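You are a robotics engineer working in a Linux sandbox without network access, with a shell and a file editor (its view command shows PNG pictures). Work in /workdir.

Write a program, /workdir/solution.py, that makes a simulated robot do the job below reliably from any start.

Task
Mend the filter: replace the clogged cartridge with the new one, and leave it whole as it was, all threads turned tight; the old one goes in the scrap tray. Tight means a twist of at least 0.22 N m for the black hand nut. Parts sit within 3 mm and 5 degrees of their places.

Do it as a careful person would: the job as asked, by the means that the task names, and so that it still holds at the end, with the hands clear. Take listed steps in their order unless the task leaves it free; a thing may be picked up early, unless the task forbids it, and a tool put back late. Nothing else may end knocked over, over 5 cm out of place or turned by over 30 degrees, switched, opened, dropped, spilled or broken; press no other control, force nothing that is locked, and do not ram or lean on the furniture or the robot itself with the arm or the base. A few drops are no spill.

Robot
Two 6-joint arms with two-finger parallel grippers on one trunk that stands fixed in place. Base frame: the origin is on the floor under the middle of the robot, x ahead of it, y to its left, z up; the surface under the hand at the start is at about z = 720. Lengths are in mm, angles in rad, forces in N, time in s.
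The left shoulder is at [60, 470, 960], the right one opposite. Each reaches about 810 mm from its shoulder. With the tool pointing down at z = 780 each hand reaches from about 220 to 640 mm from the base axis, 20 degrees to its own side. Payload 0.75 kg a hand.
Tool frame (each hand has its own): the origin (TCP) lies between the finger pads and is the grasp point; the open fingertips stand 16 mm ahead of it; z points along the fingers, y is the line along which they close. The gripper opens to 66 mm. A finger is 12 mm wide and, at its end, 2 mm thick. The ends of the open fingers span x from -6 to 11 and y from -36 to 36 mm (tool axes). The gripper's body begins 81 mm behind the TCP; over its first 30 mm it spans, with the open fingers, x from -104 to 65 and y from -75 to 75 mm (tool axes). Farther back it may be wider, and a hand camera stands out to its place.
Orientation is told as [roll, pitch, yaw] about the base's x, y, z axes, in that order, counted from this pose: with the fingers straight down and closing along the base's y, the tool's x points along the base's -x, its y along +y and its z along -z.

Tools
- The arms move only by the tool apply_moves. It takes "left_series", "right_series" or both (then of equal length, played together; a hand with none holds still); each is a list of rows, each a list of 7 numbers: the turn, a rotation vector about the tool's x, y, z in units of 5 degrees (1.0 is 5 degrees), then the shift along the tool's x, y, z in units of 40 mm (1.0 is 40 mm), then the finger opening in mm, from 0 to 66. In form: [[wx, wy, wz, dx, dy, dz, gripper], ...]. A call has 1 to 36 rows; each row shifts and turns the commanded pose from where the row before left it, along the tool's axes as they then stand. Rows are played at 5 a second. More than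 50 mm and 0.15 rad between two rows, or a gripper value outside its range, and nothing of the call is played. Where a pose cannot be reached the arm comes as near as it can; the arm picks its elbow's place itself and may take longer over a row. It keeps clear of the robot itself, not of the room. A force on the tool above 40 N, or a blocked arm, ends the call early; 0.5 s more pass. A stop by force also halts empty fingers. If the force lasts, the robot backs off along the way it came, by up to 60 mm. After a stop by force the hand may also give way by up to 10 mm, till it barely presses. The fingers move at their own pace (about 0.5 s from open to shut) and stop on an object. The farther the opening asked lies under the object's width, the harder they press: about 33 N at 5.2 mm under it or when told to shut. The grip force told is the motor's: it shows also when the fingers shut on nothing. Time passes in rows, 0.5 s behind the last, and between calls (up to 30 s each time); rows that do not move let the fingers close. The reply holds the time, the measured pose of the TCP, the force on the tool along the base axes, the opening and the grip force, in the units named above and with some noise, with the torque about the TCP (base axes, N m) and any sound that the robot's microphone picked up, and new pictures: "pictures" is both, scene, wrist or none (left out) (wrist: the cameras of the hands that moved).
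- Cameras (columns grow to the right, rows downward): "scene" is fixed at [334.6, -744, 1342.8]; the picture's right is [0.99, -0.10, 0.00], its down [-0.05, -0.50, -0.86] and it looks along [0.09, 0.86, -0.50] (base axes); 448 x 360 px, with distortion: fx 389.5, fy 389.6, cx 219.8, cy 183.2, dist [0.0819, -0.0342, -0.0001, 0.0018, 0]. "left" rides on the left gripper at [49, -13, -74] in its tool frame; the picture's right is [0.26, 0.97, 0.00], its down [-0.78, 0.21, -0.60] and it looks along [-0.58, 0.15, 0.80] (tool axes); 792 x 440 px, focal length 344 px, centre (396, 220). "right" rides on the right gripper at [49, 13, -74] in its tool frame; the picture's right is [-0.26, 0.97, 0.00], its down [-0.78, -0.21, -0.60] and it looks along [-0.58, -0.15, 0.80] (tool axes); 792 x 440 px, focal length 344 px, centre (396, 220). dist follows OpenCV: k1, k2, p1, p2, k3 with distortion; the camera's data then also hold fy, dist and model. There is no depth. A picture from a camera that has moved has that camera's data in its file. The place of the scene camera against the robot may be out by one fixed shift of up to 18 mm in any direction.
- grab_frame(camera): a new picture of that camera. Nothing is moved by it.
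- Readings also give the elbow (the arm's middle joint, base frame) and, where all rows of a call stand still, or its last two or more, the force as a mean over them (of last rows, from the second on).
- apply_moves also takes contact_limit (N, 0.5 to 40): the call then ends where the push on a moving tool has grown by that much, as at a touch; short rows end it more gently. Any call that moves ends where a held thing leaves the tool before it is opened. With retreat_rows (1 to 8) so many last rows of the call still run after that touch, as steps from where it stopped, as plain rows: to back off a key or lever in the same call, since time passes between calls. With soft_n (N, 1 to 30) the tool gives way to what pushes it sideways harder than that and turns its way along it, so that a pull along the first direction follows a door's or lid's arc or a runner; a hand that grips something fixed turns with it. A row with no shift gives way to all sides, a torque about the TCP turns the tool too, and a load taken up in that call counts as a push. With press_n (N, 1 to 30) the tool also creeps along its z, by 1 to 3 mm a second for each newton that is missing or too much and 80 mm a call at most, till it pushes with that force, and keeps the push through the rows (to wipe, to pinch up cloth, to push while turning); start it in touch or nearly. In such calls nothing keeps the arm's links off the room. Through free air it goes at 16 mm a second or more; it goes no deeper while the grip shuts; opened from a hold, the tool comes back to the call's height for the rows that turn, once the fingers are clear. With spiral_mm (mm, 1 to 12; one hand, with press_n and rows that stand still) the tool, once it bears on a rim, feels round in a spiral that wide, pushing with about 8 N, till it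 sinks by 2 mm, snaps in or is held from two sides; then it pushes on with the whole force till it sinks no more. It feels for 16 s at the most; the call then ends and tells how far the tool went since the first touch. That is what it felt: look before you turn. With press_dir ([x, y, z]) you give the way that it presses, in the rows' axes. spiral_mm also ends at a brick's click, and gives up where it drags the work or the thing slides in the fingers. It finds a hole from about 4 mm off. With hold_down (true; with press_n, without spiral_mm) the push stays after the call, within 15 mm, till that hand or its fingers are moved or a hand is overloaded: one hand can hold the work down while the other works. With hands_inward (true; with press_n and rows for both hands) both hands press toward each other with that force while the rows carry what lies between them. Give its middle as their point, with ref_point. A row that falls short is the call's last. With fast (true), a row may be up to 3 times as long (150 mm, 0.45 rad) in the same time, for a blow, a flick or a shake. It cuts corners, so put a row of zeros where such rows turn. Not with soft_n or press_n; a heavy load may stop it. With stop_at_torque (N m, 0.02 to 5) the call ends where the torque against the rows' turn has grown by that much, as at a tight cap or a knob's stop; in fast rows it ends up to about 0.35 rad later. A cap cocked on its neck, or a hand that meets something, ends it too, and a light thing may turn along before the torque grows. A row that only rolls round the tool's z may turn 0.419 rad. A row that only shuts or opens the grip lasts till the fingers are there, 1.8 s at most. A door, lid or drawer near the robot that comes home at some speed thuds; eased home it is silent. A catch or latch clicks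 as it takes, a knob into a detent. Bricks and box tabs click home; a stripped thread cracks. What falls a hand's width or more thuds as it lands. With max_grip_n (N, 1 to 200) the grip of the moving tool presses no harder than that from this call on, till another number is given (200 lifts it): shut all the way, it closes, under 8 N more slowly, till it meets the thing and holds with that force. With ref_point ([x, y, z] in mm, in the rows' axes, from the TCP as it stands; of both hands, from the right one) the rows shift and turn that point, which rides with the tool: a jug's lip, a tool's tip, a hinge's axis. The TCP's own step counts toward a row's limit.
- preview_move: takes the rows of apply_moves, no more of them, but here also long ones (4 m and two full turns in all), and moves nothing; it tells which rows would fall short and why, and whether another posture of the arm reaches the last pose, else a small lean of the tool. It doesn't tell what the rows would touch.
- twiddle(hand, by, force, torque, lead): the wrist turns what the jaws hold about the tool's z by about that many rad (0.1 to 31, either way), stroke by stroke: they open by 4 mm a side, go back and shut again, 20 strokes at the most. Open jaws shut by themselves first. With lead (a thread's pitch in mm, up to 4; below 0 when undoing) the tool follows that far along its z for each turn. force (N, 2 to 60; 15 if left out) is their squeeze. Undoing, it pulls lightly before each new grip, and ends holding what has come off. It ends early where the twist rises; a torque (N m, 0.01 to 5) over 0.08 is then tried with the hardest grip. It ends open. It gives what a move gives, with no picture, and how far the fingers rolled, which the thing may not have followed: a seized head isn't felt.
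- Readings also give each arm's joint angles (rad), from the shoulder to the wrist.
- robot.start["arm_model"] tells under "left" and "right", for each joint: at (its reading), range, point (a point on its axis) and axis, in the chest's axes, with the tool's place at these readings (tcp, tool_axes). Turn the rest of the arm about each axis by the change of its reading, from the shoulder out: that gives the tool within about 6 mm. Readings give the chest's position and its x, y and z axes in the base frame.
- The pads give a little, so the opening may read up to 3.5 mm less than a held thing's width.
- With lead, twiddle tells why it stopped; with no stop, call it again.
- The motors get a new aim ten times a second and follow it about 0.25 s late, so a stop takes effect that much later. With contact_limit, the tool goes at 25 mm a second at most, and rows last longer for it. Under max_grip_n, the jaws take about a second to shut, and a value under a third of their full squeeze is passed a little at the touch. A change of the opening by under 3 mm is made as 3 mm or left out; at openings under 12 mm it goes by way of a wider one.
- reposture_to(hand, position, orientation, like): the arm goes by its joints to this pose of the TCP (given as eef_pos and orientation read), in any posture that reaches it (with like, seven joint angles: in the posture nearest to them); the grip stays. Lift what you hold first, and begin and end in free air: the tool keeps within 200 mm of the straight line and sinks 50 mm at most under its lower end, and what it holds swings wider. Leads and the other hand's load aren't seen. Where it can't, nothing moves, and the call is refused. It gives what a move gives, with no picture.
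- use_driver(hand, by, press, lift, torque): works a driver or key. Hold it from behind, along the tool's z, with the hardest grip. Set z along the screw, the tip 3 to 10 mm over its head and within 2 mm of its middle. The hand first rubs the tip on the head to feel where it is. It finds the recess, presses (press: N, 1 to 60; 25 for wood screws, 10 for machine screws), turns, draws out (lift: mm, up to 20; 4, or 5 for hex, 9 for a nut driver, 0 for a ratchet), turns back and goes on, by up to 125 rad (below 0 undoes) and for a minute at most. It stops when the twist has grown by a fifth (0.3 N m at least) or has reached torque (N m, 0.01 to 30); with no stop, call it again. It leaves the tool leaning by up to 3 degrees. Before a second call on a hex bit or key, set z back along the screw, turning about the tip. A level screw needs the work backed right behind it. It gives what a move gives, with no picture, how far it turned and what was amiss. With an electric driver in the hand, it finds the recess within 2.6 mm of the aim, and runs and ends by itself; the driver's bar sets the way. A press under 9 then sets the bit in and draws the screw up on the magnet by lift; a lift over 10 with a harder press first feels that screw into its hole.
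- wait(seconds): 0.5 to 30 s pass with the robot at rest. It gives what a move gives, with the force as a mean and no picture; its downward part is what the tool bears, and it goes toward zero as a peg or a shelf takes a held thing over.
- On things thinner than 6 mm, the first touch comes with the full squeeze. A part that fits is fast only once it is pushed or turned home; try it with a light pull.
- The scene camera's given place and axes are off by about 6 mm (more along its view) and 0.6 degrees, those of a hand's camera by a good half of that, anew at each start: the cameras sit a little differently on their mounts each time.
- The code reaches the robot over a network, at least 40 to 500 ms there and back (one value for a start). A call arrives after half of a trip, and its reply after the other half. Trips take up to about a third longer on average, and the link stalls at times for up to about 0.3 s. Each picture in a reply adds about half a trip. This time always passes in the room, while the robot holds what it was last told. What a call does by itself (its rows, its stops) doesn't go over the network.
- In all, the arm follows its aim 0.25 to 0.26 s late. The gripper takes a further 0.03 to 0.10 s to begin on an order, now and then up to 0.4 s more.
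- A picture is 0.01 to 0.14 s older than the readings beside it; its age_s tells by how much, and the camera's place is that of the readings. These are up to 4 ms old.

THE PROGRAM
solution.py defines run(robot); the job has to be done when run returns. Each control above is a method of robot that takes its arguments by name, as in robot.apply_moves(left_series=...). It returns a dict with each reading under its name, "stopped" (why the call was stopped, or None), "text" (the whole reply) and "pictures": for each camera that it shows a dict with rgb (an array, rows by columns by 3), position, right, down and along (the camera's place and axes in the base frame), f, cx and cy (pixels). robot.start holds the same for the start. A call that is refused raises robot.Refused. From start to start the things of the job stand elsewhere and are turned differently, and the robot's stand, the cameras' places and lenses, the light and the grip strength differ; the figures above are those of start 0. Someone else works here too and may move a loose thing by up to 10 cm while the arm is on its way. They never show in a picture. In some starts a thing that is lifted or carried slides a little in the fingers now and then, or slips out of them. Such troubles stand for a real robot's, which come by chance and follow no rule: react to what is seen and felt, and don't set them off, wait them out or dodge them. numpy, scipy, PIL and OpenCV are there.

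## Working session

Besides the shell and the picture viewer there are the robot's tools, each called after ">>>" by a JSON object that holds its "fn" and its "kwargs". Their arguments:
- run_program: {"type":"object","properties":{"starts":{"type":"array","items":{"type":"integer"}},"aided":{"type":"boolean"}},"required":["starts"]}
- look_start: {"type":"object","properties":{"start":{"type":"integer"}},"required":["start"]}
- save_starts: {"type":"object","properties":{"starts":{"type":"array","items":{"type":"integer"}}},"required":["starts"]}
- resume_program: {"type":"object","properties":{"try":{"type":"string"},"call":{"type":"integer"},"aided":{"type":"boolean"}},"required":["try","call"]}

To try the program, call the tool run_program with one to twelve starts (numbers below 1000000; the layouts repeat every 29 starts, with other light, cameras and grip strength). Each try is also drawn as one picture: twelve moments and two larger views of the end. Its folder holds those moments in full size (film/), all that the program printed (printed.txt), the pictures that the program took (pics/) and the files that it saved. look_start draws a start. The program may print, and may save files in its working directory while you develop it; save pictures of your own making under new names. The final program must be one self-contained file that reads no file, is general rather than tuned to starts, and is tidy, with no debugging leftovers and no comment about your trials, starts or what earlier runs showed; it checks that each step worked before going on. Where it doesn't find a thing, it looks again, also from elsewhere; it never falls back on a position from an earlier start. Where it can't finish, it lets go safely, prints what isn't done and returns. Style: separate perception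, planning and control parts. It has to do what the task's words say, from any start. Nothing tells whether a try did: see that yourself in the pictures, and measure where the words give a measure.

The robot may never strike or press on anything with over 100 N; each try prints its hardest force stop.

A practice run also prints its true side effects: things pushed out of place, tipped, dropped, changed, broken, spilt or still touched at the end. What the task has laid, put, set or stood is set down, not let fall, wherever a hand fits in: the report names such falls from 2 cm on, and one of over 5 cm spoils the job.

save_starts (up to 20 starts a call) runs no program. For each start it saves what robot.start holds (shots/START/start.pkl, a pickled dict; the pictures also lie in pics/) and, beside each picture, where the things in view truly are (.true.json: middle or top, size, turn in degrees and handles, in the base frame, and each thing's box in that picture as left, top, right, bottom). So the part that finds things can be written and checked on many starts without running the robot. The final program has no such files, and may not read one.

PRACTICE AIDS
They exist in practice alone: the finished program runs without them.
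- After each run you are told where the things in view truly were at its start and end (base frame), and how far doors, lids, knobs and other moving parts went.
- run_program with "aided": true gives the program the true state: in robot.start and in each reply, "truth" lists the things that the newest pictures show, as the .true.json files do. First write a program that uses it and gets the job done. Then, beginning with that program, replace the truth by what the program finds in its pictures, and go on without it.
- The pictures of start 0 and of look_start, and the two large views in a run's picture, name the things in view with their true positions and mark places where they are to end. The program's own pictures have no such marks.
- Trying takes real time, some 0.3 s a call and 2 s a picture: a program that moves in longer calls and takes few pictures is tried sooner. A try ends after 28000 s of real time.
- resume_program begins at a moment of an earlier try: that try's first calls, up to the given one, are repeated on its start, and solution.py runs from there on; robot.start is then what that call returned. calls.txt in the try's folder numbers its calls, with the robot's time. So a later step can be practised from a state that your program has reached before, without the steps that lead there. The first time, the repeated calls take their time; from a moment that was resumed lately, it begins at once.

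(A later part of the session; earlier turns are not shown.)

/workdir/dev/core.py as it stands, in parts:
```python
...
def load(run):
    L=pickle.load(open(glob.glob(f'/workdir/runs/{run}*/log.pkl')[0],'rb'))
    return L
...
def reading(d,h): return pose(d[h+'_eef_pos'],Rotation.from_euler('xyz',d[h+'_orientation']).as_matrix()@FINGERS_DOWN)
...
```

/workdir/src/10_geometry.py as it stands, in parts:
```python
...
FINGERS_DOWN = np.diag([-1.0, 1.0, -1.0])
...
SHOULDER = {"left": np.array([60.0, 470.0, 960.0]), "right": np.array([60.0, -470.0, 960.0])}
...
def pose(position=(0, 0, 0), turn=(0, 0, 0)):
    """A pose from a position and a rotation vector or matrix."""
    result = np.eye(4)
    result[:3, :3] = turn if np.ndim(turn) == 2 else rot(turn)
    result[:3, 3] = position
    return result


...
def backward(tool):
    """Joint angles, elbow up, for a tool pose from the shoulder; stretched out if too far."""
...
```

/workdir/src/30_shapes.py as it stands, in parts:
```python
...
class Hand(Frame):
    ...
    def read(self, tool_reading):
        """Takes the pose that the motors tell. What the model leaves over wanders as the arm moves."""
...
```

```bash
cd /workdir; cat src/70_job.py src/72_handling.py src/74_threading.py; for f in dev/x2.py dev/x4.py dev/devfit.py dev/devlog.py dev/mk.sh dev/p.sh dev/snap.py dev/z.py; do echo "#### $f"; cat $f; done
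```

```text
# ======================================================================================
# The job, part 1: moving about and looking
# ======================================================================================

SURVEY_POINTS = [(430, -40), (560, -200), (560, 170), (380, -240), (380, 170), (520, -400), (650, -30)]


class Looking:
    def __init__(self, robot):
        self.rig = Rig(robot)
        self.scene, self.arms = self.rig.scene, self.rig.arms
        self.planner = Planner(self.scene)
        self.base, self.housing, self.nut, self.old, self.new, self.tray = self.scene.things.values()

    def other(self, arm):
        return self.arms["left" if arm.side == "right" else "right"]

    def nearest(self, point):
        return sorted(self.arms.values(), key=lambda arm: range_to(arm.hand, point))

    def go(self, arm, path):
        if path is None:
            raise Trouble(f"the {arm.side} hand has no free way")
        if not arm.command_known:
            arm.synchronise()
        return arm.follow(path)

    def travel(self, arm, goal):
        return self.go(arm, self.planner.route(arm.hand, goal))

    def rest(self, arm):
        if np.linalg.norm(arm.error(REST[arm.side])) > 30:
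            self.travel(arm, REST[arm.side])

    def look(self, arm, seek=()):
        """Takes a picture; tells for each thing whether it showed where it is now believed to be."""
        view = self.rig.view(arm)
        if arm.hand.gap > 62 and not any(thing.parent is arm.hand for thing in self.scene.things.values()):
            self.scene.fit_fingers(view)
        results = self.scene.observe(view)
        for thing in seek:
            if not thing.known:
                results[thing.name] = self.scene.search(view, thing)
        return results

    def look_at(self, arm, point, distance, tilt, swing=0.0, seek=()):
        path = self.planner.way_to_view(arm.hand, np.array(point, float), distance, tilt, swing)
        if path is None:
            return {}
        self.go(arm, path)
        return self.look(arm, seek)

    def find(self, *things):
        """Looks over the table, with either hand and from several sides, until all the things are known."""
        for swing in (0.0, 0.5, -0.5):
            for x, y in SURVEY_POINTS:
                if all(thing.known for thing in things):
                    return
                point = np.array([x, y, TABLE + 40])
                arm = self.nearest(point)[0]
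                self.rest(self.other(arm))
                self.look_at(arm, point, 450, 0.05, swing, things)
        missing = [thing.name for thing in things if not thing.known]
        if missing:
            raise Trouble("cannot find the " + " and the ".join(missing))

    def survey(self):
        """Finds the things, then shows each arm the filter from several sides to learn that arm's errors."""
        wanted = (self.base, self.tray, self.new)
        for arm in self.arms.values():
            arm.synchronise()
            self.look(arm, wanted)
        for arm in self.arms.values():
            arm.move(REST[arm.side])
        self.find(*wanted)
        for arm in self.arms.values():
            self.rest(self.other(arm))
            for distance, tilt, swing in ((380, 0.35, 0), (300, 0.0, 0.6), (300, 0.0, -0.6), (290, -0.15, 0)):
                self.look_at(arm, self.base.position() + UP * 80, distance, tilt, swing)
        for arm in self.arms.values():
            self.rest(arm)


# ======================================================================================
# The job, part 2: taking things and standing them somewhere
# ======================================================================================

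WIDTH = {"nut": 35.5, "housing": 58.6, "old cartridge": 43.2, "new cartridge": 43.2}  # as the fingers read it
NUDGED = spread((1.0, 1.0, 0), (0, 0, 0.02))


class Handling(Looking):
    def watch(self, arm, point):
        """Has the other hand look at what this one does."""
        return self.look_at(self.other(arm), point, 330, 0.42)

    def reach(self, arm, thing, tool):
        """Brings the open fingers round a thing, checking on the way in that it is still there."""
        planned = thing.position()

        def aim(back):
            return backed(pose(thing.position() - planned) @ tool, back)

        for back in (entry_depth(thing) + 65, entry_depth(thing)):
            self.travel(arm, within_reach(arm.hand, aim(back)))
            if not self.look(arm).get(thing.name):
                raise Lost(f"the {thing.name} is not seen")
            if np.linalg.norm(thing.position() - planned) > 12:
                return False
        arm.settle(aim(entry_depth(thing) - 4), 0.8, 3)
        arm.move(aim(entry_depth(thing) - 24), 10)
        if not arm.settle(aim(entry_depth(thing) - 24), 1.5, 4, tries=2):
            raise Trouble(f"the fingers do not go round the {thing.name}")
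        arm.move(aim(0), 10)
        return arm.settle(aim(0), 1.0, 2, tries=4) or np.linalg.norm(arm.error(aim(0))) < 3

    def grip(self, arm, thing):
        if abs(arm.fingers(0) - WIDTH[thing.name]) > 3.5:
            arm.fingers(66)
            raise Lost(f"the {thing.name} is not between the fingers")

    def attach(self, arm, thing):
        """From now on the thing goes with the hand, whose pads have centred it."""
        local = inverse(arm.hand.pose()) @ thing.pose()
        local[1, 3] -= apply(local, UP * GRIP_HEIGHT[thing.name])[1]
        thing.reset(arm.hand, local, spread(1.0, (0.015, 0.015, 0.03)))

    def lift(self, arm, thing, place):
        """Draws a held thing straight out of its place."""
        start = arm.hand.pose()
        for height in (8, 20):
            arm.follow(line(arm.hand.pose(), raised(start, height), 4), free=False)
            if arm.error(start)[2] < height - 5.5:
                return False
            if place.on_rod:
                self.base.loosen(NUDGED)
                self.look(self.other(arm))
        arm.move(raised(start, place.headroom()), 15)
        return True

    def take(self, thing, onward):
        """Takes a thing in a grasp with which it can be stood at the place. Returns the arm."""
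        for _ in range(4):
            choice = self.planner.grasp(thing, onward)
            if choice is None:
                raise Trouble(f"the {thing.name} cannot be reached")
            arm, place = self.arms[choice[0].name], place_of(thing)
            self.rest(self.other(arm))
            if self.reach(arm, thing, choice[1]):
                if place.on_rod:
                    self.watch(arm, thing.position() + UP * 60)
                self.grip(arm, thing)
                self.attach(arm, thing)
                if not self.lift(arm, thing, place):
                    raise Trouble(f"the {thing.name} does not come off")
                return arm
        raise Trouble(f"the {thing.name} cannot be taken")

    def standing(self, thing, place):
        """The tool pose, turned least from the present one, at which the held thing stands at the place."""
        return pose(place.position(), righted(thing.pose())) @ inverse(thing.local)

    def line_up(self, arm, thing, place, height, tolerance):
        """Holds a thing upright at a height over its place, as both cameras see it."""
        for _ in range(5):
            self.look(arm)
            seen = self.look(self.other(arm))
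            tool = raised(self.standing(thing, place), height)
            foot = thing.local[:3, 3]
            if np.hypot(*arm.error(tool, foot)[:2]) < tolerance and lean(thing.pose()) < 0.02:
                return seen
            arm.settle(tool, 0.7 * tolerance, 2.5, foot)
        return seen

    def carry(self, arm, thing, place):
        """Carries a held thing over a place and lets it down until it bears on it."""
        tool = self.planner.placing(arm.hand, thing, place)[1]
        if tool is None:
            raise Trouble(f"the place for the {thing.name} cannot be reached")
        self.rest(self.other(arm))
        self.travel(arm, within_reach(arm.hand, raised(arm.hand.pose(), max(0, CARRY_LEVEL - thing.position()[2]))))
        self.travel(arm, within_reach(arm.hand, raised(tool, CARRY_LEVEL - place.position()[2])))
        self.watch(arm, place.position() + UP * (100 if place.on_rod else 70))
        if place.on_rod:
            self.line_up(arm, thing, place, place.headroom() - 4, 0.8)
            if thing is not self.nut:
                arm.move(raised(self.standing(thing, place), place.headroom() - 24), 5)
                if not arm.settle(raised(self.standing(thing, place), place.headroom() - 24), 2, 4, tries=2):
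                    raise Trouble(f"the {thing.name} does not go over the rod")
                arm.move(raised(self.standing(thing, place), 28), 12)
                self.line_up(arm, thing, place, 26, 0.8)
        else:
            arm.move(raised(self.standing(thing, place), 45))
            self.line_up(arm, thing, place, 45, 4)
            arm.move(raised(self.standing(thing, place), 8), 10)
        if not arm.feel(self.standing(thing, place)):
            raise Trouble(f"the {thing.name} finds nothing to stand on")
        arm.relax()
        self.look(self.other(arm))
        return thing.position()[2] - place.position()[2]

    def release(self, arm, thing, place):
        """Lets a thing go where it stands and draws the fingers off it."""
        frame = pose(np.r_[thing.position()[:2], place.position()[2]], righted(thing.pose()))
        arm.fingers(66)
        thing.reset(place.support, inverse(place.support.pose()) @ frame if place.support else frame,
                    spread((1.5, 1.5, 1.0 if place.on_rod else 0), (0, 0, 0.05)))
        arm.move(backed(arm.hand.pose(), entry_depth(thing) + 4), 15)
        return self.look(arm).get(thing.name)

    def put(self, arm, thing, place):
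        if abs(self.carry(arm, thing, place)) > 2.5:
            raise Trouble(f"the {thing.name} does not go home")
        self.release(arm, thing, place)

    def park(self, arm, thing):
        place = self.planner.parking(thing, [arm.hand], lambda spot: self.planner.placing(arm.hand, thing, spot)[0] < 1)
        self.put(arm, thing, place)

    def seat(self, thing):
        return Place(self.base, UP * SEATS[thing.name])


# ======================================================================================
# The job, part 3: undoing the nut and doing it up
# ======================================================================================

LEAD = THREAD_PITCH / (2 * np.pi)
TIGHT = 0.38  # N m at the wrist, whose friction takes up to 0.06 of it


class Threading(Handling):
    """Angles are counted about the upright line: positive ones undo the nut."""

    def nut_height(self):
        return self.nut.local[2, 3] - SEATS["nut"]

    def nut_centre(self):
        return self.nut.position() + UP * GRIP_HEIGHT["nut"]

    def stroke_pose(self, arm, tilt, angle):
        centre = self.nut_centre()
        return swung(tool_pose(centre, heading_to(arm.hand, centre), tilt), centre, angle)

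    def stroke_angle(self, arm):
        middle = self.stroke_pose(arm, 0, 0)
        across = middle[:3, :3].T @ arm.hand.pose()[:3, 1]
        return np.arctan2(across[0], across[1])

    def swing(self, arm, angle, pace=0.41, depth=0.0, **options):
        """Turns the hand about the rod. Returns how far it went and whether it was stopped."""
        start, tool = self.stroke_angle(arm), arm.hand.pose()
        if lean(tool) < 0.035:
            if depth:
                arm.press(depth)
            stopped = arm.roll(-angle, pace, **options)
        else:
            angles = np.linspace(0, angle, int(abs(angle) / min(pace, 0.13)) + 2)[1:]
            path = [raised(swung(tool, self.nut_centre(), part), -depth) for part in angles]
            stopped = arm.follow(path, free=False, strained=depth > 0, **options)
        return self.stroke_angle(arm) - start, bool(stopped)

    def turn_nut(self, arm, angle, **options):
        """Swings the gripping hand, and takes it that the nut has followed."""
        turned, stopped = self.swing(arm, angle, **options)
        rise = min(turned * LEAD, max(0.0, THREAD_LENGTH - self.nut_height()))
        self.nut.local = pose(UP * rise) @ self.nut.local @ pose(turn=UP * turned)
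        self.nut.loosen(spread((0.1, 0.1, 0.05 + 0.04 * abs(turned)), (0, 0, 0.03)))
        self.base.loosen(NUDGED)
        return turned, stopped

    def regrip(self, arm, side):
        """Takes a new grip on the nut at one end of the swing. Returns the angle to the other end."""
        if arm.opening < 40:
            arm.relax()
        arm.fingers(52)
        if not arm.command_known:
            arm.synchronise()
        tilt, span = self.planner.stroke(arm.hand, self.nut_centre())
        if abs(lean(arm.hand.pose()) - tilt) > 0.025:
            arm.move(self.stroke_pose(arm, tilt, self.stroke_angle(arm)))
        self.swing(arm, side * span - self.stroke_angle(arm))
        if not self.look(arm).get("nut"):
            raise Lost("the nut is not seen")
        arm.settle(self.stroke_pose(arm, tilt, side * span), 0.8, 2.0, tries=5)
        self.grip(arm, self.nut)
        return -2 * side * span

    def twist(self, arm):
        """The wrist's torque in the direction that tightens, as a mean over a moment's rest."""
        arm.play([arm.command] * 4)
        return arm.value("wrist_torque")[2]

    def do_up(self, arm):
        for _ in range(40):
            left = self.regrip(arm, 1)
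            quick = max(left, -max(0.0, self.nut_height() - 1.0) / LEAD)
            stopped = False
            if quick < -0.5:
                turned, stopped = self.turn_nut(arm, quick, depth=4.0, stop_at_torque=0.15)
                left -= turned
            if left < -0.3 and not stopped:
                turned, stopped = self.turn_nut(arm, left, pace=0.1, depth=8.0, stop_at_torque=0.1)
                left -= turned
            if stopped:
                for _ in range(12):
                    self.twist(arm)
                    self.look(self.other(arm))
                    arm.roll(0.04)
                return
#### dev/x2.py
traced(Handling,'reach','lift','take','line_up','carry','release','put','park')
traced(Arm,'feel','fingers','relax','press')
VERBOSE[:]=['base','nut','housing','clogged']
def explore(J):
    restore(J,SNAP); a,o=J.nearest(J.base.position()); nut=J.nut
    a.synchronise(); T=a.hand.pose(); a.move(raised(T,25)); a.settle(raised(T,25)); a.move(T); a.settle(T); J.look(a)
    J.grip(a,nut); place=place_of(nut); J.attach(a,nut); print(J.lift(a,nut,place)); J.look(a); J.park(a,nut)
    a=J.take(J.housing,None); J.look(a); J.look(J.other(a)); J.park(a,J.housing)
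    for x in (a,J.other(a)):
        J.rest(J.other(x)); J.look_at(x,J.base.position()+UP*80,260,.3)
    tray=Place(J.tray,UP*TRAY_FLOOR)
    a=J.take(J.old,None); J.look(a); J.look(J.other(a)); J.park(a,J.old)
    for x in (a,J.other(a)):
        J.rest(J.other(x)); J.look_at(x,J.base.position()+UP*80,260,.4); J.look_at(x,J.base.position()+UP*40,230,-.2)
def run(robot):
    robot=Logged(robot)
    try: explore(Handling(robot))
    except Exception: traceback.print_exc()
    finally: robot.save()
#### dev/x4.py
traced(Handling,'reach','lift','take','line_up','carry','release','put','park')
traced(Threading,'regrip','turn_nut')
traced(Arm,'feel','fingers','relax','press','roll')
VERBOSE[:]=['base','nut','housing','new']
def tw(s,arm):
    arm.play([arm.command]*4); state(arm,'twist')
    if abs(arm.value("wrist_torque")[2])>0.42: arm.fingers(52); s.look(arm); raise Trouble('enough')
Threading.twist=tw
def explore(J):
    restore(J,SNAP); nut=J.nut
    for t in (J.new,J.housing):
        a=J.take(t,J.seat(t)); J.put(a,t,J.seat(t))
    place=Place(J.base,UP*(144+THREAD_LENGTH))
    a=J.take(nut,place); h=J.carry(a,nut,place); J.look(a)
    if abs(h)>2: return
    nut.reset(J.base,inverse(J.base.pose())@nut.pose(),spread(.5,(.005,.005,.05)))
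    J.turn_nut(a,-2.5-J.stroke_angle(a),depth=4,stop_at_torque=.15); J.look(J.other(a)); J.look(a)
    J.do_up(a)
def run(robot):
    robot=Logged(robot)
    try: explore(Threading(robot))
    except Exception: traceback.print_exc()
    finally: robot.save()
#### dev/devfit.py
np.set_printoptions(precision=1, suppress=True, linewidth=200)
_run0=Fit.run; FITS=[]
def _run(s,*a,**k):
    r=_run0(s,*a,**k)
    if r is not None and not (r and isinstance(s.things[0],Hand)): FITS.append('%s%s %d %.2f %.1f'%(s.things[0].name[:4].strip(),'' if r else ' NO',s.count,s.support,s.surprise))
    return r
Fit.run=_run
def snapshot(J):
    S=J.scene
    return dict(cov=S.belief.covariance.copy(),frames=[(S.belief.frames.index(f.parent) if f.parent else None,f.local) for f in S.belief.frames],known=[t.known for t in S.things.values()],
        readings=[h.linkage.reading for h in S.hands.values()],gaps=[h.gap for h in S.hands.values()],bare=S.bare.copy(),wood=dict(S.wood),
        arms=[{k:np.copy(v) if isinstance(v,np.ndarray) else v for k,v in vars(a).items() if k not in('rig','hand')} for a in J.arms.values()])
def restore(J,st):
    S=J.scene; F=S.belief.frames; S.belief.covariance=st['cov'].astype(float)
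    for f,(p,l) in zip(F,st['frames']): f.parent=None if p is None else F[p]; f.local=l
    for t,k in zip(S.things.values(),st['known']): t.known=k
    for h,r,g in zip(S.hands.values(),st['readings'],st['gaps']): h.linkage.reading=r; h.gap=g
    S.bare=st['bare']; S.wood=st['wood']
    for a,v in zip(J.arms.values(),st['arms']): vars(a).update(v)
_look0=Looking.look
def _look(s,arm,*a,**k):
    FITS.clear(); r=_look0(s,arm,*a,**k); rb=s.rig.robot
    print('#%d'%(len(rb.log)-1),arm.side[0],' | '.join(FITS[:9]),*['  [%s %s lean %.1f]'%(t.name[:4],t.position()-s.base.position(),np.degrees(lean(t.pose()))) for t in s.scene.things.values() if isinstance(t.parent,Hand)])
    if VERBOSE: truth(s.rig,VERBOSE)
    rb.note(state=snapshot(s))
    return r
Looking.look=_look
VERBOSE=[]
def traced(cls,*names):
    for n in names:
        def wrap(f,n=n):
            def g(s,*a,**k):
                rig=s.rig; tag=' '.join(getattr(x,'name',getattr(x,'side','')) if not isinstance(x,(int,float)) else '%.2f'%x for x in a)
                if cls is not Arm: print('#%d t%.0f > %s %s'%(len(rig.robot.log)-1,rig.reply['clock'],n,tag))
                r=f(s,*a,**k)
                if cls is Arm: state(s,'%s %s -> %s'%(n,tag,str(r)[:60]))
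                elif isinstance(r,(bool,float,np.bool_)): print('    < %s %s'%(n,r))
                return r
            return g
        if hasattr(cls,n): setattr(cls,n,wrap(getattr(cls,n)))
def show(S,names):
    for n in names:
        t=S.things[n]; print('   ',n,t.position(),'yaw %.1f'%np.degrees(np.arctan2(t.pose()[1,0],t.pose()[0,0])))
def truth(rig,names):
    d=rig.robot.log[-1][2]; ts=d.get('truth',[]); b=[t for t in ts if 'base' in t['name']]; o=np.zeros(3)
    if b: y=np.radians(b[0]['yaw']); o=np.array(b[0]['centre'])-rot(UP*y)@[43.3,9,77]
    print('      T',*['%s %s y%s t%s |'%(t['name'][:9],np.array(t['centre'])-(o if 'base' not in t['name'] else 0),t['yaw'],t.get('tilt')) for t in ts if 'centre' in t and any(n in t['name'] for n in names)])
def state(arm,tag=''):
    print('#%d'%(len(arm.rig.robot.log)-1),tag,arm.hand.position(),'Fz',arm.value('ft_force')[2],'Tz',arm.value('wrist_torque')[2],'gap',arm.hand.gap,'q5 %.3f'%arm.hand.linkage.reading[5],(arm.rig.reply['stopped'] or '')[:120])
#### dev/devlog.py


# ---- development wrapper (not part of the final program) ----
import pickle, time, traceback
class Logged:
    def __init__(s, robot):
        s.r = robot; s.start = robot.start; s.Refused = robot.Refused; s.log = []; s.rec('start', {}, robot.start)
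    def rec(s, name, kw, r):
        d = {k: v for k, v in r.items() if k != 'pictures'}
        d['pictures'] = {c: {**{k: v for k, v in p.items() if k != 'rgb'}, 'png': cv2.imencode('.png', p['rgb'][..., ::-1])[1]} for c, p in (r.get('pictures') or {}).items()}
        s.log.append((name, kw, d))
    def note(s, **kw): s.log[-1][2].setdefault('notes', []).append(kw)
    def __getattr__(s, name):
        def f(**kw):
            r = getattr(s.r, name)(**kw); s.rec(name, kw, r); return r
        return f
    def save(s): pickle.dump(s.log, open('log.pkl', 'wb'))
np.set_printoptions(precision=1, suppress=True, linewidth=200)
#### dev/mk.sh
#!/bin/bash
cd /workdir; cat src/*.py dev/devlog.py dev/devfit.py "$@" > solution.py; python3 -c "import solution" && date
#### dev/p.sh
#!/bin/bash
# compact view of a run's printed.txt
sed 's/water fil/B/; s/clear fil/H/; s/black han/N/; s/clogged c/O/; s/new cartr/W/; s/  */ /g; s/\. / /g; s/\.0 / /g; s/ -> None//; s/\[ /[/g' /workdir/runs/$1*/printed.txt | cut -c1-${2:-170}
#### dev/snap.py
# usage: snap.py RUN INDEX  -> dev/snapdata.py holding the state at that look
exec(open('/workdir/dev/core.py').read())
import base64,zlib
L=load(sys.argv[1]); i=int(sys.argv[2]); st=[n['state'] for n in L[i][2]['notes'] if 'state' in n][-1]
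if 'arms' not in st:
    cmd={}
    for nm,kw,d in L[:i+1]:
        if nm=='reposture_to': cmd[kw['hand']]=pose(kw['position'],Rotation.from_euler('xyz',kw['orientation']).as_matrix()@FINGERS_DOWN)
        if nm=='apply_moves':
            for h in HANDS:
                for r in kw.get(h+'_series',[]): cmd[h]=cmd[h]@pose(np.array(r[3:6])*40,np.array(r[:3])*np.radians(5))
    st['arms']=[dict(command=cmd[h],command_known=True,opening=float(round(g))) for h,g in zip(HANDS,st['gaps'])]
    bare=False
    for j in range(8,30):
        if L[j][2].get('notes'):
            S,v=at(L,j); px=v.project(S.cells)[0]; bare=bare|(v.shows(px)&(sample(v.maps['wood'],px)>.7))
    st['bare']=bare; st['wood']=S.wood
def plain(x):
    if isinstance(x,np.ndarray): return ('nd',x.tolist(),str(x.dtype))
    if isinstance(x,np.generic): return x.item()
    if isinstance(x,dict): return {k:plain(v) for k,v in x.items()}
    if isinstance(x,(list,tuple)): return [plain(v) for v in x]
    return x
open('/workdir/dev/snapdata.py','w').write('''import base64,zlib
def unplain(x):
    if isinstance(x,tuple): return np.array(x[1],x[2])
    if isinstance(x,dict): return {k:unplain(v) for k,v in x.items()}
    if isinstance(x,list): return [unplain(v) for v in x]
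    return x
SNAP=unplain(pickle.loads(zlib.decompress(base64.b64decode(%r))))
'''%base64.b64encode(zlib.compress(pickle.dumps(plain(st),2))))
cv2.imwrite('/workdir/dev/bare.png',cv2.resize(st['bare'].astype(np.uint8)*255,None,fx=5,fy=5,interpolation=0))
#### dev/z.py
exec(open('/workdir/dev/core.py').read())
L=load(sys.argv[1]); ims=[]
for a in sys.argv[2:]:
    i,name,dz,half,*o=a.split(','); S,v=at(L,int(i)); t=[t for n,t in S.things.items() if n.startswith(name)][0]
    ims.append(zoom(S,v,apply(t.pose(),UP*float(dz)),float(half),over=not o)); cv2.putText(ims[-1],i,(3,14),0,.5,(0,255,255),1)
sheet(ims,min(4,len(ims)))
```

View /workdir/start0/pics/000_scene.png

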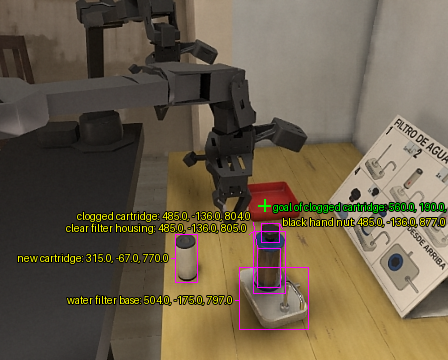

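```bash
cd /workdir; cat dev/core.py dev/k5.py; ls runs; ls runs/018*; tail -5 runs/018*/calls.txt
```

```text
import glob,pickle,sys,json,time
for _f in sorted(glob.glob('/workdir/src/*.py')): exec(compile(open(_f).read(),_f,'exec'))
np.set_printoptions(precision=1, suppress=True, linewidth=200)
def load(run):
    L=pickle.load(open(glob.glob(f'/workdir/runs/{run}*/log.pkl')[0],'rb'))
    return L
def rgb(p): return dict(p,rgb=cv2.imdecode(p['png'],1)[...,::-1].copy()) if 'png' in p else p
def reading(d,h): return pose(d[h+'_eef_pos'],Rotation.from_euler('xyz',d[h+'_orientation']).as_matrix()@FINGERS_DOWN)
def draw(S,view,things=None,s=1,gain=1.2,label=''):
    im=cv2.resize(np.clip(view.image[...,::-1]*gain,0,255).astype(np.uint8),None,fx=s,fy=s,interpolation=cv2.INTER_CUBIC)
    m=cv2.resize(view.clear.astype(np.uint8),None,fx=s,fy=s)==0; im[m]=im[m]*0.7+np.array([40,0,40])
    things=things or [t for t in S.things.values() if t.known]+[view.hand]
    for t,c,P,px,n in Fit(view,things,S.solids()).arcs():
        d,ok=view.edges(px,n,c,2); ok=ok*(np.abs(d)<1.2)
        for p,o in zip(px,ok): cv2.circle(im,tuple(np.int32(((p+.5)*s-.5)*16)),14,(0,255,0) if o>.9 else (255,200,0) if o else (0,0,255),-1,16,4)
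    im=im[::-1,::-1].copy(); cv2.putText(im,label,(3,14),0,.5,(0,255,255),1); return im
def sheet(ims,cols=2,f='/workdir/dev/m.png',sc=1):
    ims=[cv2.resize(i,None,fx=sc,fy=sc,interpolation=cv2.INTER_AREA) for i in ims]
    H=max(i.shape[0] for i in ims);W=max(i.shape[1] for i in ims)
    ims=[np.pad(i,((0,H-i.shape[0]),(0,W-i.shape[1]),(0,0))) for i in ims]
    while len(ims)%cols: ims.append(ims[0]*0)
    cv2.imwrite(f,np.vstack([np.hstack(ims[i:i+cols]) for i in range(0,len(ims),cols)]))
def yaw(T): return np.degrees(np.arctan2(T[1,0],T[0,0]))
def at(L,i):
    """Scene and view at log entry i (a look)."""
    d=L[i][2]; st=[n['state'] for n in L[i][2].get('notes',[]) if 'state' in n]
    j=i
    while not st: j-=1; st=[n['state'] for n in L[j][2].get('notes',[]) if 'state' in n]
    st=st[-1]; S=Scene(); F=S.belief.frames; S.belief.covariance=st['cov'].astype(float)
    for f,(p,l) in zip(F,st['frames']): f.parent=None if p is None else F[p]; f.local=l
    for t,k in zip(S.things.values(),st['known']): t.known=k
    for h,r,g in zip(S.hands.values(),st['readings'],st['gaps']): h.linkage.reading=r; h.gap=g
    (c,p),=d['pictures'].items()
    if j!=i: return S,S.view(c,rgb(p))
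    return S,View(rgb(p),S.hands[c],S.wood[c])
def zoom(S,v,X,half,size=400,over=True,gain=1.6):
    c,z=v.project(np.array(X,float)); w=int(half*v.focal/z); s=size/2/w
    M=np.array([[s,0,size/2-c[0]*s],[0,s,size/2-c[1]*s]]); im=cv2.warpAffine(np.clip(v.image[...,::-1]*gain,0,255).astype(np.uint8),M,(size,size),flags=cv2.INTER_CUBIC)
    if over:
        for t,col,P,px,n in Fit(v,[t for t in S.things.values() if t.known],S.solids()).arcs():
            d,ok=v.edges(px,n,col,2); ok=ok*(np.abs(d)<1.2)
            for p,o in zip(px,ok): cv2.circle(im,tuple(np.int32((M@np.r_[p,1])*16)),18,(0,255,0) if o>.9 else (255,200,0) if o else (0,0,255),-1,16,4)
    return im[::-1,::-1].copy()
exec(open('/workdir/dev/core.py').read())
h='right'
L=load('017')+load('018')[1:262]
K=np.array([50,320,400,50,170,9.])*1000
prev=None
for i,(nm,kw,d) in enumerate(L):
    if nm=='reposture_to' and kw['hand']==h: C=pose(kw['position'],Rotation.from_euler('xyz',kw['orientation']).as_matrix()@FINGERS_DOWN); M=C.copy()
    if nm=='apply_moves' and h+'_series' in kw:
        for r in kw[h+'_series']: s=pose(np.array(r[3:6])*40,np.array(r[:3])*np.radians(5)); C=C@s; M=M@s
        T=reading(d,h); q=backward(pose(-SHOULDER[h])@T); e=M[:3,3]-T[:3,3]; n=np.linalg.norm(e)
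        Tq,Sx=forward(q); F=np.array(d[h+'_ft_force']); tau=Sx.T@np.r_[F,np.array(d[h+'_wrist_torque'])*1000+np.cross(Tq[:3,3],F)]
        E=pose(SHOULDER[h])@forward(q-tau/K)[0]
        if n>15 or i%6==0: print(i,len(kw[h+'_series']),'raw',C[:3,3]-T[:3,3],'raw-eq',C[:3,3]-E[:3,3],'mine',e,'CLIP %.1f'%(n-15) if n>15 else '','F',F,'pos',T[:3,3].round(),'g',kw[h+'_series'][-1][6])
        if n>15: M=M.copy(); M[:3,3]=T[:3,3]+e*15/n
002_start1
004_start0
005_start0
006_start0
007_start20
007_start25
008_start20
009_start25
009_start28
011_start20
012_start25
013_start25
014_start25
015_start25
016_start25
017_start25
018_start25
calls.txt
film
film.png
log.pkl
pics
printed.txt
solution.py
657 1247.6 s grab_frame
658 1249.1 s apply_moves
659 1250.7 s apply_moves
660 1250.9 s grab_frame
661 1252.4 s apply_moves
```

```bash
cd /workdir; cat > dev/k6.py <<'E'
exec(open('/workdir/dev/core.py').read())
h='right'
L=load('017')+load('018')[1:262]
prev=None; out=[]
for i,(nm,kw,d) in enumerate(L):
    if nm=='reposture_to' and kw['hand']==h: C=pose(kw['position'],Rotation.from_euler('xyz',kw['orientation']).as_matrix()@FINGERS_DOWN)
    if nm=='apply_moves' and h+'_series' in kw:
        Q=[backward(pose(-SHOULDER[h])@C)]
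        for r in kw[h+'_series']:
            C=C@pose(np.array(r[3:6])*40,np.array(r[:3])*np.radians(5)); Q.append(backward(pose(-SHOULDER[h])@C))
        q=backward(pose(-SHOULDER[h])@reading(d,h)); Q=np.array(Q)
        if len(Q)>=5 and prev is not None and np.abs(Q[-1]-Q[-2]).max()>1e-3:
            out.append((i,len(Q)-1,(q-prev)*1e3,(Q[-2]-Q[-1])*1e3,(Q[-1]-q)*1e3,(Q[-1]-Q[0])*1e3, (Q[0]-prev)*1e3))
    if h+'_eef_pos' in d: prev=backward(pose(-SHOULDER[h])@reading(d,h))
for j in (1,2,4):
    print('joint',j)
    for i,n,dq,lead,off,dc,off0 in out[10:75]:
        print('  %d n%d dq %.1f lead %.1f  extreme-q %.1f rest-q %.1f'%(i,n,dq[j],lead[j],lead[j]+off[j],off[j]),end=' |\n' if i%2 else ' |')
    print()
E
python3 dev/k6.py | sed 's/  */ /g' | head -120
```

```text
joint 1
 22 n7 dq 88.4 lead 14.3 extreme-q -6.5 rest-q -20.8 | 23 n4 dq 10.5 lead 14.1 extreme-q -5.5 rest-q -19.5 |
 24 n4 dq 7.4 lead 14.1 extreme-q -2.5 rest-q -16.6 | 25 n4 dq -0.0 lead 14.1 extreme-q 8.0 rest-q -6.1 |
 29 n6 dq -82.7 lead -14.1 extreme-q -30.4 rest-q -16.4 |
 32 n16 dq -212.2 lead 13.8 extreme-q -3.9 rest-q -17.7 | 34 n6 dq 90.6 lead 13.9 extreme-q -0.9 rest-q -14.8 | 36 n4 dq 9.7 lead 14.2 extreme-q -3.1 rest-q -17.3 | 37 n6 dq 34.7 lead 14.3 extreme-q -2.2 rest-q -16.5 |
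 38 n7 dq 64.5 lead 14.4 extreme-q -8.6 rest-q -23.0 | 42 n5 dq -10.4 lead -14.2 extreme-q -35.3 rest-q -21.1 | 44 n7 dq -16.5 lead -14.2 extreme-q -36.3 rest-q -22.1 | 46 n12 dq -108.8 lead -14.1 extreme-q -37.5 rest-q -23.4 | 50 n4 dq -0.6 lead 0.0 extreme-q -18.9 rest-q -19.0 | 51 n17 dq -702.8 lead -14.8 extreme-q -19.5 rest-q -4.7 |
 54 n9 dq 239.1 lead 14.1 extreme-q -1.5 rest-q -15.5 | 57 n7 dq 101.3 lead 13.9 extreme-q 3.1 rest-q -10.8 |
 58 n4 dq 14.4 lead 14.0 extreme-q 2.6 rest-q -11.4 | 59 n4 dq 5.7 lead 14.0 extreme-q 11.2 rest-q -2.8 |
 60 n4 dq 2.9 lead 14.0 extreme-q 22.8 rest-q 8.8 | 64 n7 dq -206.7 lead -14.0 extreme-q -10.9 rest-q 3.1 | 67 n15 dq 132.6 lead 13.4 extreme-q -4.7 rest-q -18.0 |
 69 n12 dq -529.2 lead -13.0 extreme-q -8.1 rest-q 4.9 |
 73 n15 dq 880.7 lead 12.5 extreme-q 2.4 rest-q -10.0 |
 75 n6 dq 101.8 lead 12.8 extreme-q 0.4 rest-q -12.4 |
 77 n4 dq 9.2 lead 13.0 extreme-q -1.0 rest-q -14.0 |
 78 n6 dq 42.0 lead 13.1 extreme-q -5.8 rest-q -18.8 | 79 n6 dq 55.4 lead 13.0 extreme-q -5.9 rest-q -18.9 |
 83 n5 dq -5.4 lead -12.9 extreme-q -37.2 rest-q -24.3 |
 85 n7 dq -21.4 lead -12.9 extreme-q -34.0 rest-q -21.2 |
 87 n11 dq -115.2 lead -12.9 extreme-q -36.8 rest-q -23.9 |
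 91 n4 dq -0.6 lead -13.5 extreme-q -31.5 rest-q -18.0 |
 92 n20 dq -75.6 lead 13.7 extreme-q -3.4 rest-q -17.1 | 95 n9 dq 138.3 lead 13.6 extreme-q 1.0 rest-q -12.6 |
 98 n7 dq 71.4 lead 13.9 extreme-q -3.9 rest-q -17.8 | 99 n4 dq 11.0 lead 13.9 extreme-q -6.2 rest-q -20.1 |
 100 n4 dq 3.6 lead 13.9 extreme-q -1.0 rest-q -14.9 | 101 n4 dq -2.1 lead 13.9 extreme-q 10.1 rest-q -3.8 |
 105 n7 dq -124.3 lead -13.9 extreme-q -29.4 rest-q -15.5 |
 108 n19 dq -513.0 lead 0.0 extreme-q -2.1 rest-q -2.1 | 110 n9 dq 633.0 lead 13.8 extreme-q -3.7 rest-q -17.5 | 112 n15 dq -1085.8 lead -13.7 extreme-q -9.9 rest-q 3.8 | 118 n18 dq 1166.9 lead 13.2 extreme-q -6.4 rest-q -19.6 | 120 n6 dq 138.2 lead 13.1 extreme-q -1.8 rest-q -14.9 | 122 n4 dq 4.5 lead 13.3 extreme-q 3.9 rest-q -9.3 | 123 n4 dq 10.0 lead 13.6 extreme-q -4.8 rest-q -18.4 |
 124 n5 dq 43.6 lead 13.5 extreme-q 2.2 rest-q -11.4 | 125 n7 dq 82.0 lead 13.8 extreme-q -2.3 rest-q -16.0 |
 127 n5 dq -4.7 lead -13.7 extreme-q -38.5 rest-q -24.7 |
 128 n8 dq -8.9 lead -13.3 extreme-q -43.6 rest-q -30.3 | 129 n5 dq -28.3 lead -13.0 extreme-q -42.8 rest-q -29.8 |
 130 n8 dq -86.3 lead -12.9 extreme-q -25.7 rest-q -12.8 | 131 n9 dq -467.9 lead -14.9 extreme-q -37.7 rest-q -22.8 |
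 136 n4 dq -0.1 lead -15.3 extreme-q -34.1 rest-q -18.8 | 137 n4 dq -1.6 lead -15.7 extreme-q -33.7 rest-q -18.0 |
 138 n4 dq -0.8 lead -15.9 extreme-q -33.8 rest-q -17.9 | 139 n4 dq 0.6 lead -16.1 extreme-q -35.0 rest-q -19.0 |
 140 n4 dq -4.1 lead -16.2 extreme-q -31.7 rest-q -15.4 | 141 n4 dq -0.0 lead -0.2 extreme-q -15.7 rest-q -15.4 |
 142 n4 dq -0.5 lead -0.3 extreme-q -15.2 rest-q -14.9 | 143 n4 dq 0.3 lead -0.3 extreme-q -15.5 rest-q -15.2 |
 146 n4 dq 0.3 lead -0.3 extreme-q -16.0 rest-q -15.7 | 147 n4 dq 0.2 lead -0.3 extreme-q -16.2 rest-q -15.9 |
 148 n4 dq -0.3 lead -0.3 extreme-q -16.0 rest-q -15.7 | 149 n4 dq -0.7 lead -0.3 extreme-q -15.4 rest-q -15.1 |

joint 2
 22 n7 dq -5.6 lead -4.8 extreme-q -12.1 rest-q -7.2 | 23 n4 dq -0.8 lead 4.5 extreme-q -2.2 rest-q -6.7 |
 24 n4 dq 0.4 lead 4.5 extreme-q -3.5 rest-q -8.0 | 25 n4 dq 0.4 lead 0.0 extreme-q -9.5 rest-q -9.5 |
 29 n6 dq 1.1 lead -0.0 extreme-q -7.6 rest-q -7.6 |
 32 n16 dq -290.9 lead -4.5 extreme-q -13.8 rest-q -9.3 | 34 n6 dq 66.8 lead 4.6 extreme-q -2.3 rest-q -6.9 | 36 n4 dq 7.2 lead 4.8 extreme-q -6.0 rest-q -10.7 | 37 n6 dq 9.9 lead 4.6 extreme-q -6.4 rest-q -11.0 |
 38 n7 dq 1.1 lead 4.5 extreme-q -1.6 rest-q -6.1 | 42 n5 dq -8.2 lead -4.6 extreme-q -12.6 rest-q -7.9 | 44 n7 dq -8.1 lead -4.6 extreme-q -17.3 rest-q -12.7 | 46 n12 dq -240.5 lead -4.7 extreme-q -13.8 rest-q -9.1 | 50 n4 dq -0.1 lead -4.2 extreme-q -19.6 rest-q -15.4 | 51 n17 dq 905.0 lead 4.4 extreme-q 4.4 rest-q -0.1 |
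 54 n9 dq 237.0 lead 5.1 extreme-q 0.8 rest-q -4.4 | 57 n7 dq 43.0 lead 5.4 extreme-q -4.7 rest-q -10.1 |
 58 n4 dq -0.5 lead 5.3 extreme-q -1.3 rest-q -6.6 | 59 n4 dq 4.0 lead 5.3 extreme-q -2.3 rest-q -7.6 |
 60 n4 dq 1.7 lead 5.3 extreme-q -1.2 rest-q -6.5 | 64 n7 dq -20.4 lead -5.3 extreme-q -19.5 rest-q -14.2 | 67 n15 dq -371.2 lead -5.7 extreme-q -9.6 rest-q -3.8 |
 69 n12 dq 50.3 lead -5.3 extreme-q -18.4 rest-q -13.1 |
 73 n15 dq -646.0 lead -5.4 extreme-q -17.8 rest-q -12.4 |
 75 n6 dq 63.4 lead 5.6 extreme-q -9.3 rest-q -15.0 |
 77 n4 dq -0.6 lead -5.1 extreme-q -18.4 rest-q -13.2 |
 78 n6 dq 2.8 lead 5.4 extreme-q -3.6 rest-q -9.0 | 79 n6 dq 2.5 lead 5.5 extreme-q -3.2 rest-q -8.7 |
 83 n5 dq -10.3 lead -5.6 extreme-q -12.1 rest-q -6.4 |
 85 n7 dq -6.4 lead -5.6 extreme-q -17.2 rest-q -11.6 |
 87 n11 dq -197.2 lead -5.6 extreme-q -17.5 rest-q -11.9 |
 91 n4 dq -8.1 lead -5.7 extreme-q -19.2 rest-q -13.5 |
 92 n20 dq 121.5 lead -5.5 extreme-q -12.7 rest-q -7.2 | 95 n9 dq 208.4 lead 5.4 extreme-q -6.1 rest-q -11.5 |
 98 n7 dq 21.5 lead 5.3 extreme-q -4.5 rest-q -9.8 | 99 n4 dq 2.3 lead 5.3 extreme-q -5.3 rest-q -10.5 |
 100 n4 dq 0.2 lead 0.1 extreme-q -8.9 rest-q -9.0 | 101 n4 dq 6.2 lead 5.3 extreme-q -8.5 rest-q -13.7 |
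 105 n7 dq 1.9 lead -5.3 extreme-q -13.9 rest-q -8.6 |
 108 n19 dq 547.6 lead -5.1 extreme-q -15.1 rest-q -10.0 | 110 n9 dq -1026.0 lead -5.0 extreme-q -13.1 rest-q -8.1 | 112 n15 dq 914.3 lead 4.8 extreme-q -0.9 rest-q -5.7 | 118 n18 dq -973.3 lead -5.2 extreme-q -7.5 rest-q -2.3 | 120 n6 dq -43.2 lead -4.7 extreme-q -16.7 rest-q -12.0 | 122 n4 dq -2.4 lead -4.9 extreme-q -18.3 rest-q -13.5 | 123 n4 dq -4.7 lead -5.0 extreme-q -14.3 rest-q -9.3 |
 124 n5 dq -27.2 lead -5.0 extreme-q -19.1 rest-q -14.1 | 125 n7 dq -59.0 lead -5.1 extreme-q -18.6 rest-q -13.5 |
 127 n5 dq -5.7 lead -5.6 extreme-q -15.0 rest-q -9.4 |
 128 n8 dq -27.7 lead -6.3 extreme-q -13.7 rest-q -7.4 | 129 n5 dq -42.5 lead -6.9 extreme-q -12.2 rest-q -5.3 |
 130 n8 dq -247.7 lead -8.2 extreme-q -48.4 rest-q -40.2 | 131 n9 dq 799.5 lead 4.5 extreme-q -2.0 rest-q -6.5 |
 136 n4 dq 8.3 lead 5.4 extreme-q -2.6 rest-q -8.0 | 137 n4 dq 5.3 lead 6.2 extreme-q -5.6 rest-q -11.8 |
 138 n4 dq 1.3 lead 6.8 extreme-q -5.0 rest-q -11.7 | 139 n4 dq -1.9 lead 7.3 extreme-q -1.2 rest-q -8.5 |
 140 n4 dq 5.3 lead 7.7 extreme-q -4.9 rest-q -12.6 | 141 n4 dq 0.8 lead 8.7 extreme-q -3.5 rest-q -12.2 |
 142 n4 dq 2.2 lead 9.1 extreme-q -4.1 rest-q -13.2 | 143 n4 dq 0.6 lead 9.4 extreme-q -3.2 rest-q -12.6 |
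 146 n4 dq 1.3 lead 9.7 extreme-q -2.5 rest-q -12.2 | 147 n4 dq 1.3 lead 10.0 extreme-q -2.3 rest-q -12.3 |
 148 n4 dq 1.2 lead 10.3 extreme-q -2.0 rest-q -12.3 | 149 n4 dq 6.6 lead 10.6 extreme-q -7.1 rest-q -17.6 |

joint 4
 22 n7 dq -84.0 lead -3.7 extreme-q -4.4 rest-q -0.8 | 23 n4 dq -10.4 lead -3.9 extreme-q -6.2 rest-q -2.2 |
 24 n4 dq -8.3 lead -3.9 extreme-q -7.4 rest-q -3.4 | 25 n4 dq -11.6 lead -3.9 extreme-q -5.1 rest-q -1.2 |
 29 n6 dq 83.4 lead 3.9 extreme-q -0.2 rest-q -4.1 |
 32 n16 dq 363.3 lead 3.4 extreme-q 1.4 rest-q -2.0 | 34 n6 dq -163.6 lead -3.3 extreme-q -4.9 rest-q -1.5 | 36 n4 dq -10.9 lead -3.4 extreme-q -4.4 rest-q -1.0 | 37 n6 dq -47.8 lead -3.4 extreme-q -2.1 rest-q 1.3 |
 38 n7 dq -59.5 lead -3.3 extreme-q -6.2 rest-q -2.9 | 42 n5 dq 21.5 lead 3.4 extreme-q 0.8 rest-q -2.6 | 44 n7 dq 22.7 lead 3.4 extreme-q 8.4 rest-q 5.0 | 46 n12 dq 354.5 lead 3.4 extreme-q 0.8 rest-q -2.6 | 50 n4 dq 4.6 lead 3.0 extreme-q 3.5 rest-q 0.5 | 51 n17 dq -223.0 lead -2.9 extreme-q -6.1 rest-q -3.2 |
 54 n9 dq -462.2 lead -3.1 extreme-q -3.7 rest-q -0.5 | 57 n7 dq -140.4 lead -3.2 extreme-q -6.6 rest-q -3.4 |
 58 n4 dq -10.9 lead -3.4 extreme-q -13.1 rest-q -9.6 | 59 n4 dq -19.5 lead -3.4 extreme-q -11.0 rest-q -7.5 |
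 60 n4 dq -15.9 lead -3.4 extreme-q -12.4 rest-q -8.9 | 64 n7 dq 216.9 lead 3.4 extreme-q 3.9 rest-q 0.5 | 67 n15 dq 111.1 lead 3.5 extreme-q -2.6 rest-q -6.1 |
 69 n12 dq 565.3 lead 3.1 extreme-q 2.1 rest-q -1.0 |
 73 n15 dq -176.9 lead 3.2 extreme-q 0.6 rest-q -2.6 |
 75 n6 dq -162.4 lead -3.1 extreme-q -3.2 rest-q -0.1 |
 77 n4 dq -10.5 lead -3.0 extreme-q -1.6 rest-q 1.4 |
 78 n6 dq -39.9 lead -2.9 extreme-q -5.6 rest-q -2.7 | 79 n6 dq -57.8 lead -3.0 extreme-q -6.6 rest-q -3.7 |
 83 n5 dq 16.7 lead 3.1 extreme-q 4.4 rest-q 1.3 |
 85 n7 dq 32.0 lead 3.1 extreme-q 2.2 rest-q -0.9 |
 87 n11 dq 314.3 lead 3.1 extreme-q 3.4 rest-q 0.3 |
 91 n4 dq 12.8 lead 3.2 extreme-q 1.0 rest-q -2.2 |
 92 n20 dq -29.5 lead 3.0 extreme-q -7.3 rest-q -10.3 | 95 n9 dq -350.9 lead -2.6 extreme-q -4.6 rest-q -2.0 |
 98 n7 dq -90.8 lead -2.6 extreme-q -1.0 rest-q 1.6 | 99 n4 dq -7.2 lead -2.4 extreme-q -3.3 rest-q -1.0 |
 100 n4 dq -7.8 lead -2.4 extreme-q -6.1 rest-q -3.7 | 101 n4 dq -14.2 lead -2.4 extreme-q -2.3 rest-q 0.1 |
 105 n7 dq 118.7 lead 2.4 extreme-q 1.5 rest-q -0.8 |
 108 n19 dq -296.8 lead -2.4 extreme-q -7.8 rest-q -5.5 | 110 n9 dq 1000.7 lead 2.5 extreme-q -1.6 rest-q -4.1 | 112 n15 dq -244.1 lead 2.2 extreme-q -1.1 rest-q -3.3 | 118 n18 dq -279.7 lead 2.2 extreme-q -9.5 rest-q -11.7 | 120 n6 dq -97.0 lead -1.9 extreme-q -7.1 rest-q -5.2 | 122 n4 dq -10.3 lead -1.9 extreme-q -4.1 rest-q -2.1 | 123 n4 dq 5.7 lead 1.7 extreme-q -5.8 rest-q -7.5 |
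 124 n5 dq -22.5 lead -1.6 extreme-q -6.1 rest-q -4.4 | 125 n7 dq -20.1 lead -1.6 extreme-q -4.9 rest-q -3.3 |
 127 n5 dq 17.5 lead 1.6 extreme-q -3.7 rest-q -5.3 |
 128 n8 dq 41.5 lead 1.9 extreme-q -4.7 rest-q -6.6 | 129 n5 dq 65.9 lead 2.1 extreme-q -2.1 rest-q -4.3 |
 130 n8 dq 342.2 lead 2.4 extreme-q 13.7 rest-q 11.3 | 131 n9 dq -345.9 lead -1.0 extreme-q -2.4 rest-q -1.5 |
 136 n4 dq -11.1 lead -1.5 extreme-q -3.8 rest-q -2.3 | 137 n4 dq -3.9 lead -2.0 extreme-q -1.6 rest-q 0.4 |
 138 n4 dq 3.1 lead -2.4 extreme-q -6.3 rest-q -3.9 | 139 n4 dq -2.2 lead -2.8 extreme-q -5.7 rest-q -2.9 |
 140 n4 dq -4.4 lead -3.1 extreme-q -2.8 rest-q 0.3 | 141 n4 dq 2.4 lead -3.5 extreme-q -6.8 rest-q -3.3 |
 142 n4 dq 1.9 lead -3.8 extreme-q -10.2 rest-q -6.3 | 143 n4 dq -4.7 lead -4.1 extreme-q -6.9 rest-q -2.8 |
 146 n4 dq 0.5 lead -4.4 extreme-q -8.9 rest-q -4.6 | 147 n4 dq 2.8 lead -4.6 extreme-q -13.1 rest-q -8.5 |
 148 n4 dq -3.2 lead -4.9 extreme-q -11.4 rest-q -6.5 | 149 n4 dq -9.9 lead -5.1 extreme-q -2.9 rest-q 2.2 |
```

```bash
cd /workdir; cat > dev/k7.py <<'E'
exec(open('/workdir/dev/core.py').read())
np.set_printoptions(precision=4)
L=load('018')
for i in range(20,40):
    nm,kw,d=L[i]
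    h='left'
    if h+'_eef_pos' in d:
        print(i,nm[:5],'L' if 'left_series' in kw else ' ',np.array(d[h+'_eef_pos']),np.array(d[h+'_orientation']),np.array(d[h+'_joint angles']))
    else:
        (c,p),=d['pictures'].items(); print(i,c,np.array(p['position']),np.array(p['along']))
print(d.keys())
E
python3 dev/k7.py
```

```text
20 apply   [255.5  90.  987.9] [-0.028 -0.517 -0.946] [ 1.124 -0.044  0.     1.955 -0.091  0.717  0.223]
21 apply   [255.6  89.9 988.2] [-0.028 -0.517 -0.946] [ 1.124 -0.044  0.     1.955 -0.091  0.719  0.223]
22 apply   [255.7  89.8 988.4] [-0.028 -0.517 -0.946] [ 1.124 -0.042  0.     1.953 -0.091  0.719  0.223]
23 apply   [255.8  89.4 988.5] [-0.028 -0.518 -0.946] [ 1.124 -0.042  0.     1.953 -0.091  0.719  0.223]
24 apply   [255.8  89.4 988.6] [-0.028 -0.518 -0.946] [ 1.124 -0.042  0.     1.953 -0.091  0.719  0.223]
25 apply   [255.8  89.3 988.7] [-0.028 -0.518 -0.946] [ 1.124 -0.042  0.     1.953 -0.091  0.719  0.223]
26 apply   [255.9  89.3 988.7] [-0.028 -0.519 -0.944] [ 1.124 -0.042  0.     1.953 -0.091  0.719  0.223]
27 apply   [255.9  89.3 988.8] [-0.028 -0.519 -0.944] [ 1.124 -0.042  0.     1.953 -0.091  0.719  0.223]
28 right [ 326.9 -114.4 1022.8] [ 0.6343  0.4664 -0.6164]
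29 left [ 201.4  146.7 1030.1] [ 0.633  -0.6534 -0.4153]
30 apply   [256.   89.2 988.9] [-0.028 -0.519 -0.944] [ 1.124 -0.042  0.     1.951 -0.091  0.719  0.223]
31 apply   [256.   89.2 988.9] [-0.029 -0.519 -0.944] [ 1.124 -0.042  0.     1.951 -0.091  0.719  0.223]
32 apply   [256.   89.2 989. ] [-0.029 -0.519 -0.944] [ 1.124 -0.042  0.     1.951 -0.091  0.719  0.223]
33 apply   [256.   89.2 989. ] [-0.029 -0.519 -0.944] [ 1.124 -0.042  0.     1.951 -0.091  0.719  0.223]
34 apply   [256.1  89.2 989. ] [-0.029 -0.519 -0.944] [ 1.124 -0.042  0.     1.951 -0.091  0.719  0.223]
35 right [ 326.1 -115.5 1020.3] [ 0.631   0.4665 -0.6199]
36 left [ 201.5  146.6 1030.3] [ 0.6332 -0.6533 -0.4152]
37 apply   [256.1  89.2 989. ] [-0.029 -0.519 -0.944] [ 1.122 -0.042  0.     1.951 -0.091  0.719  0.223]
38 apply   [256.1  89.4 989.3] [-0.029 -0.519 -0.944] [ 1.122 -0.042  0.     1.951 -0.091  0.721  0.223]
39 right [ 325.7 -116.5  918.9] [ 0.6369  0.4592 -0.6193]
dict_keys(['stopped', 'text', 'taken', 'truth', 'pictures', 'notes'])
```

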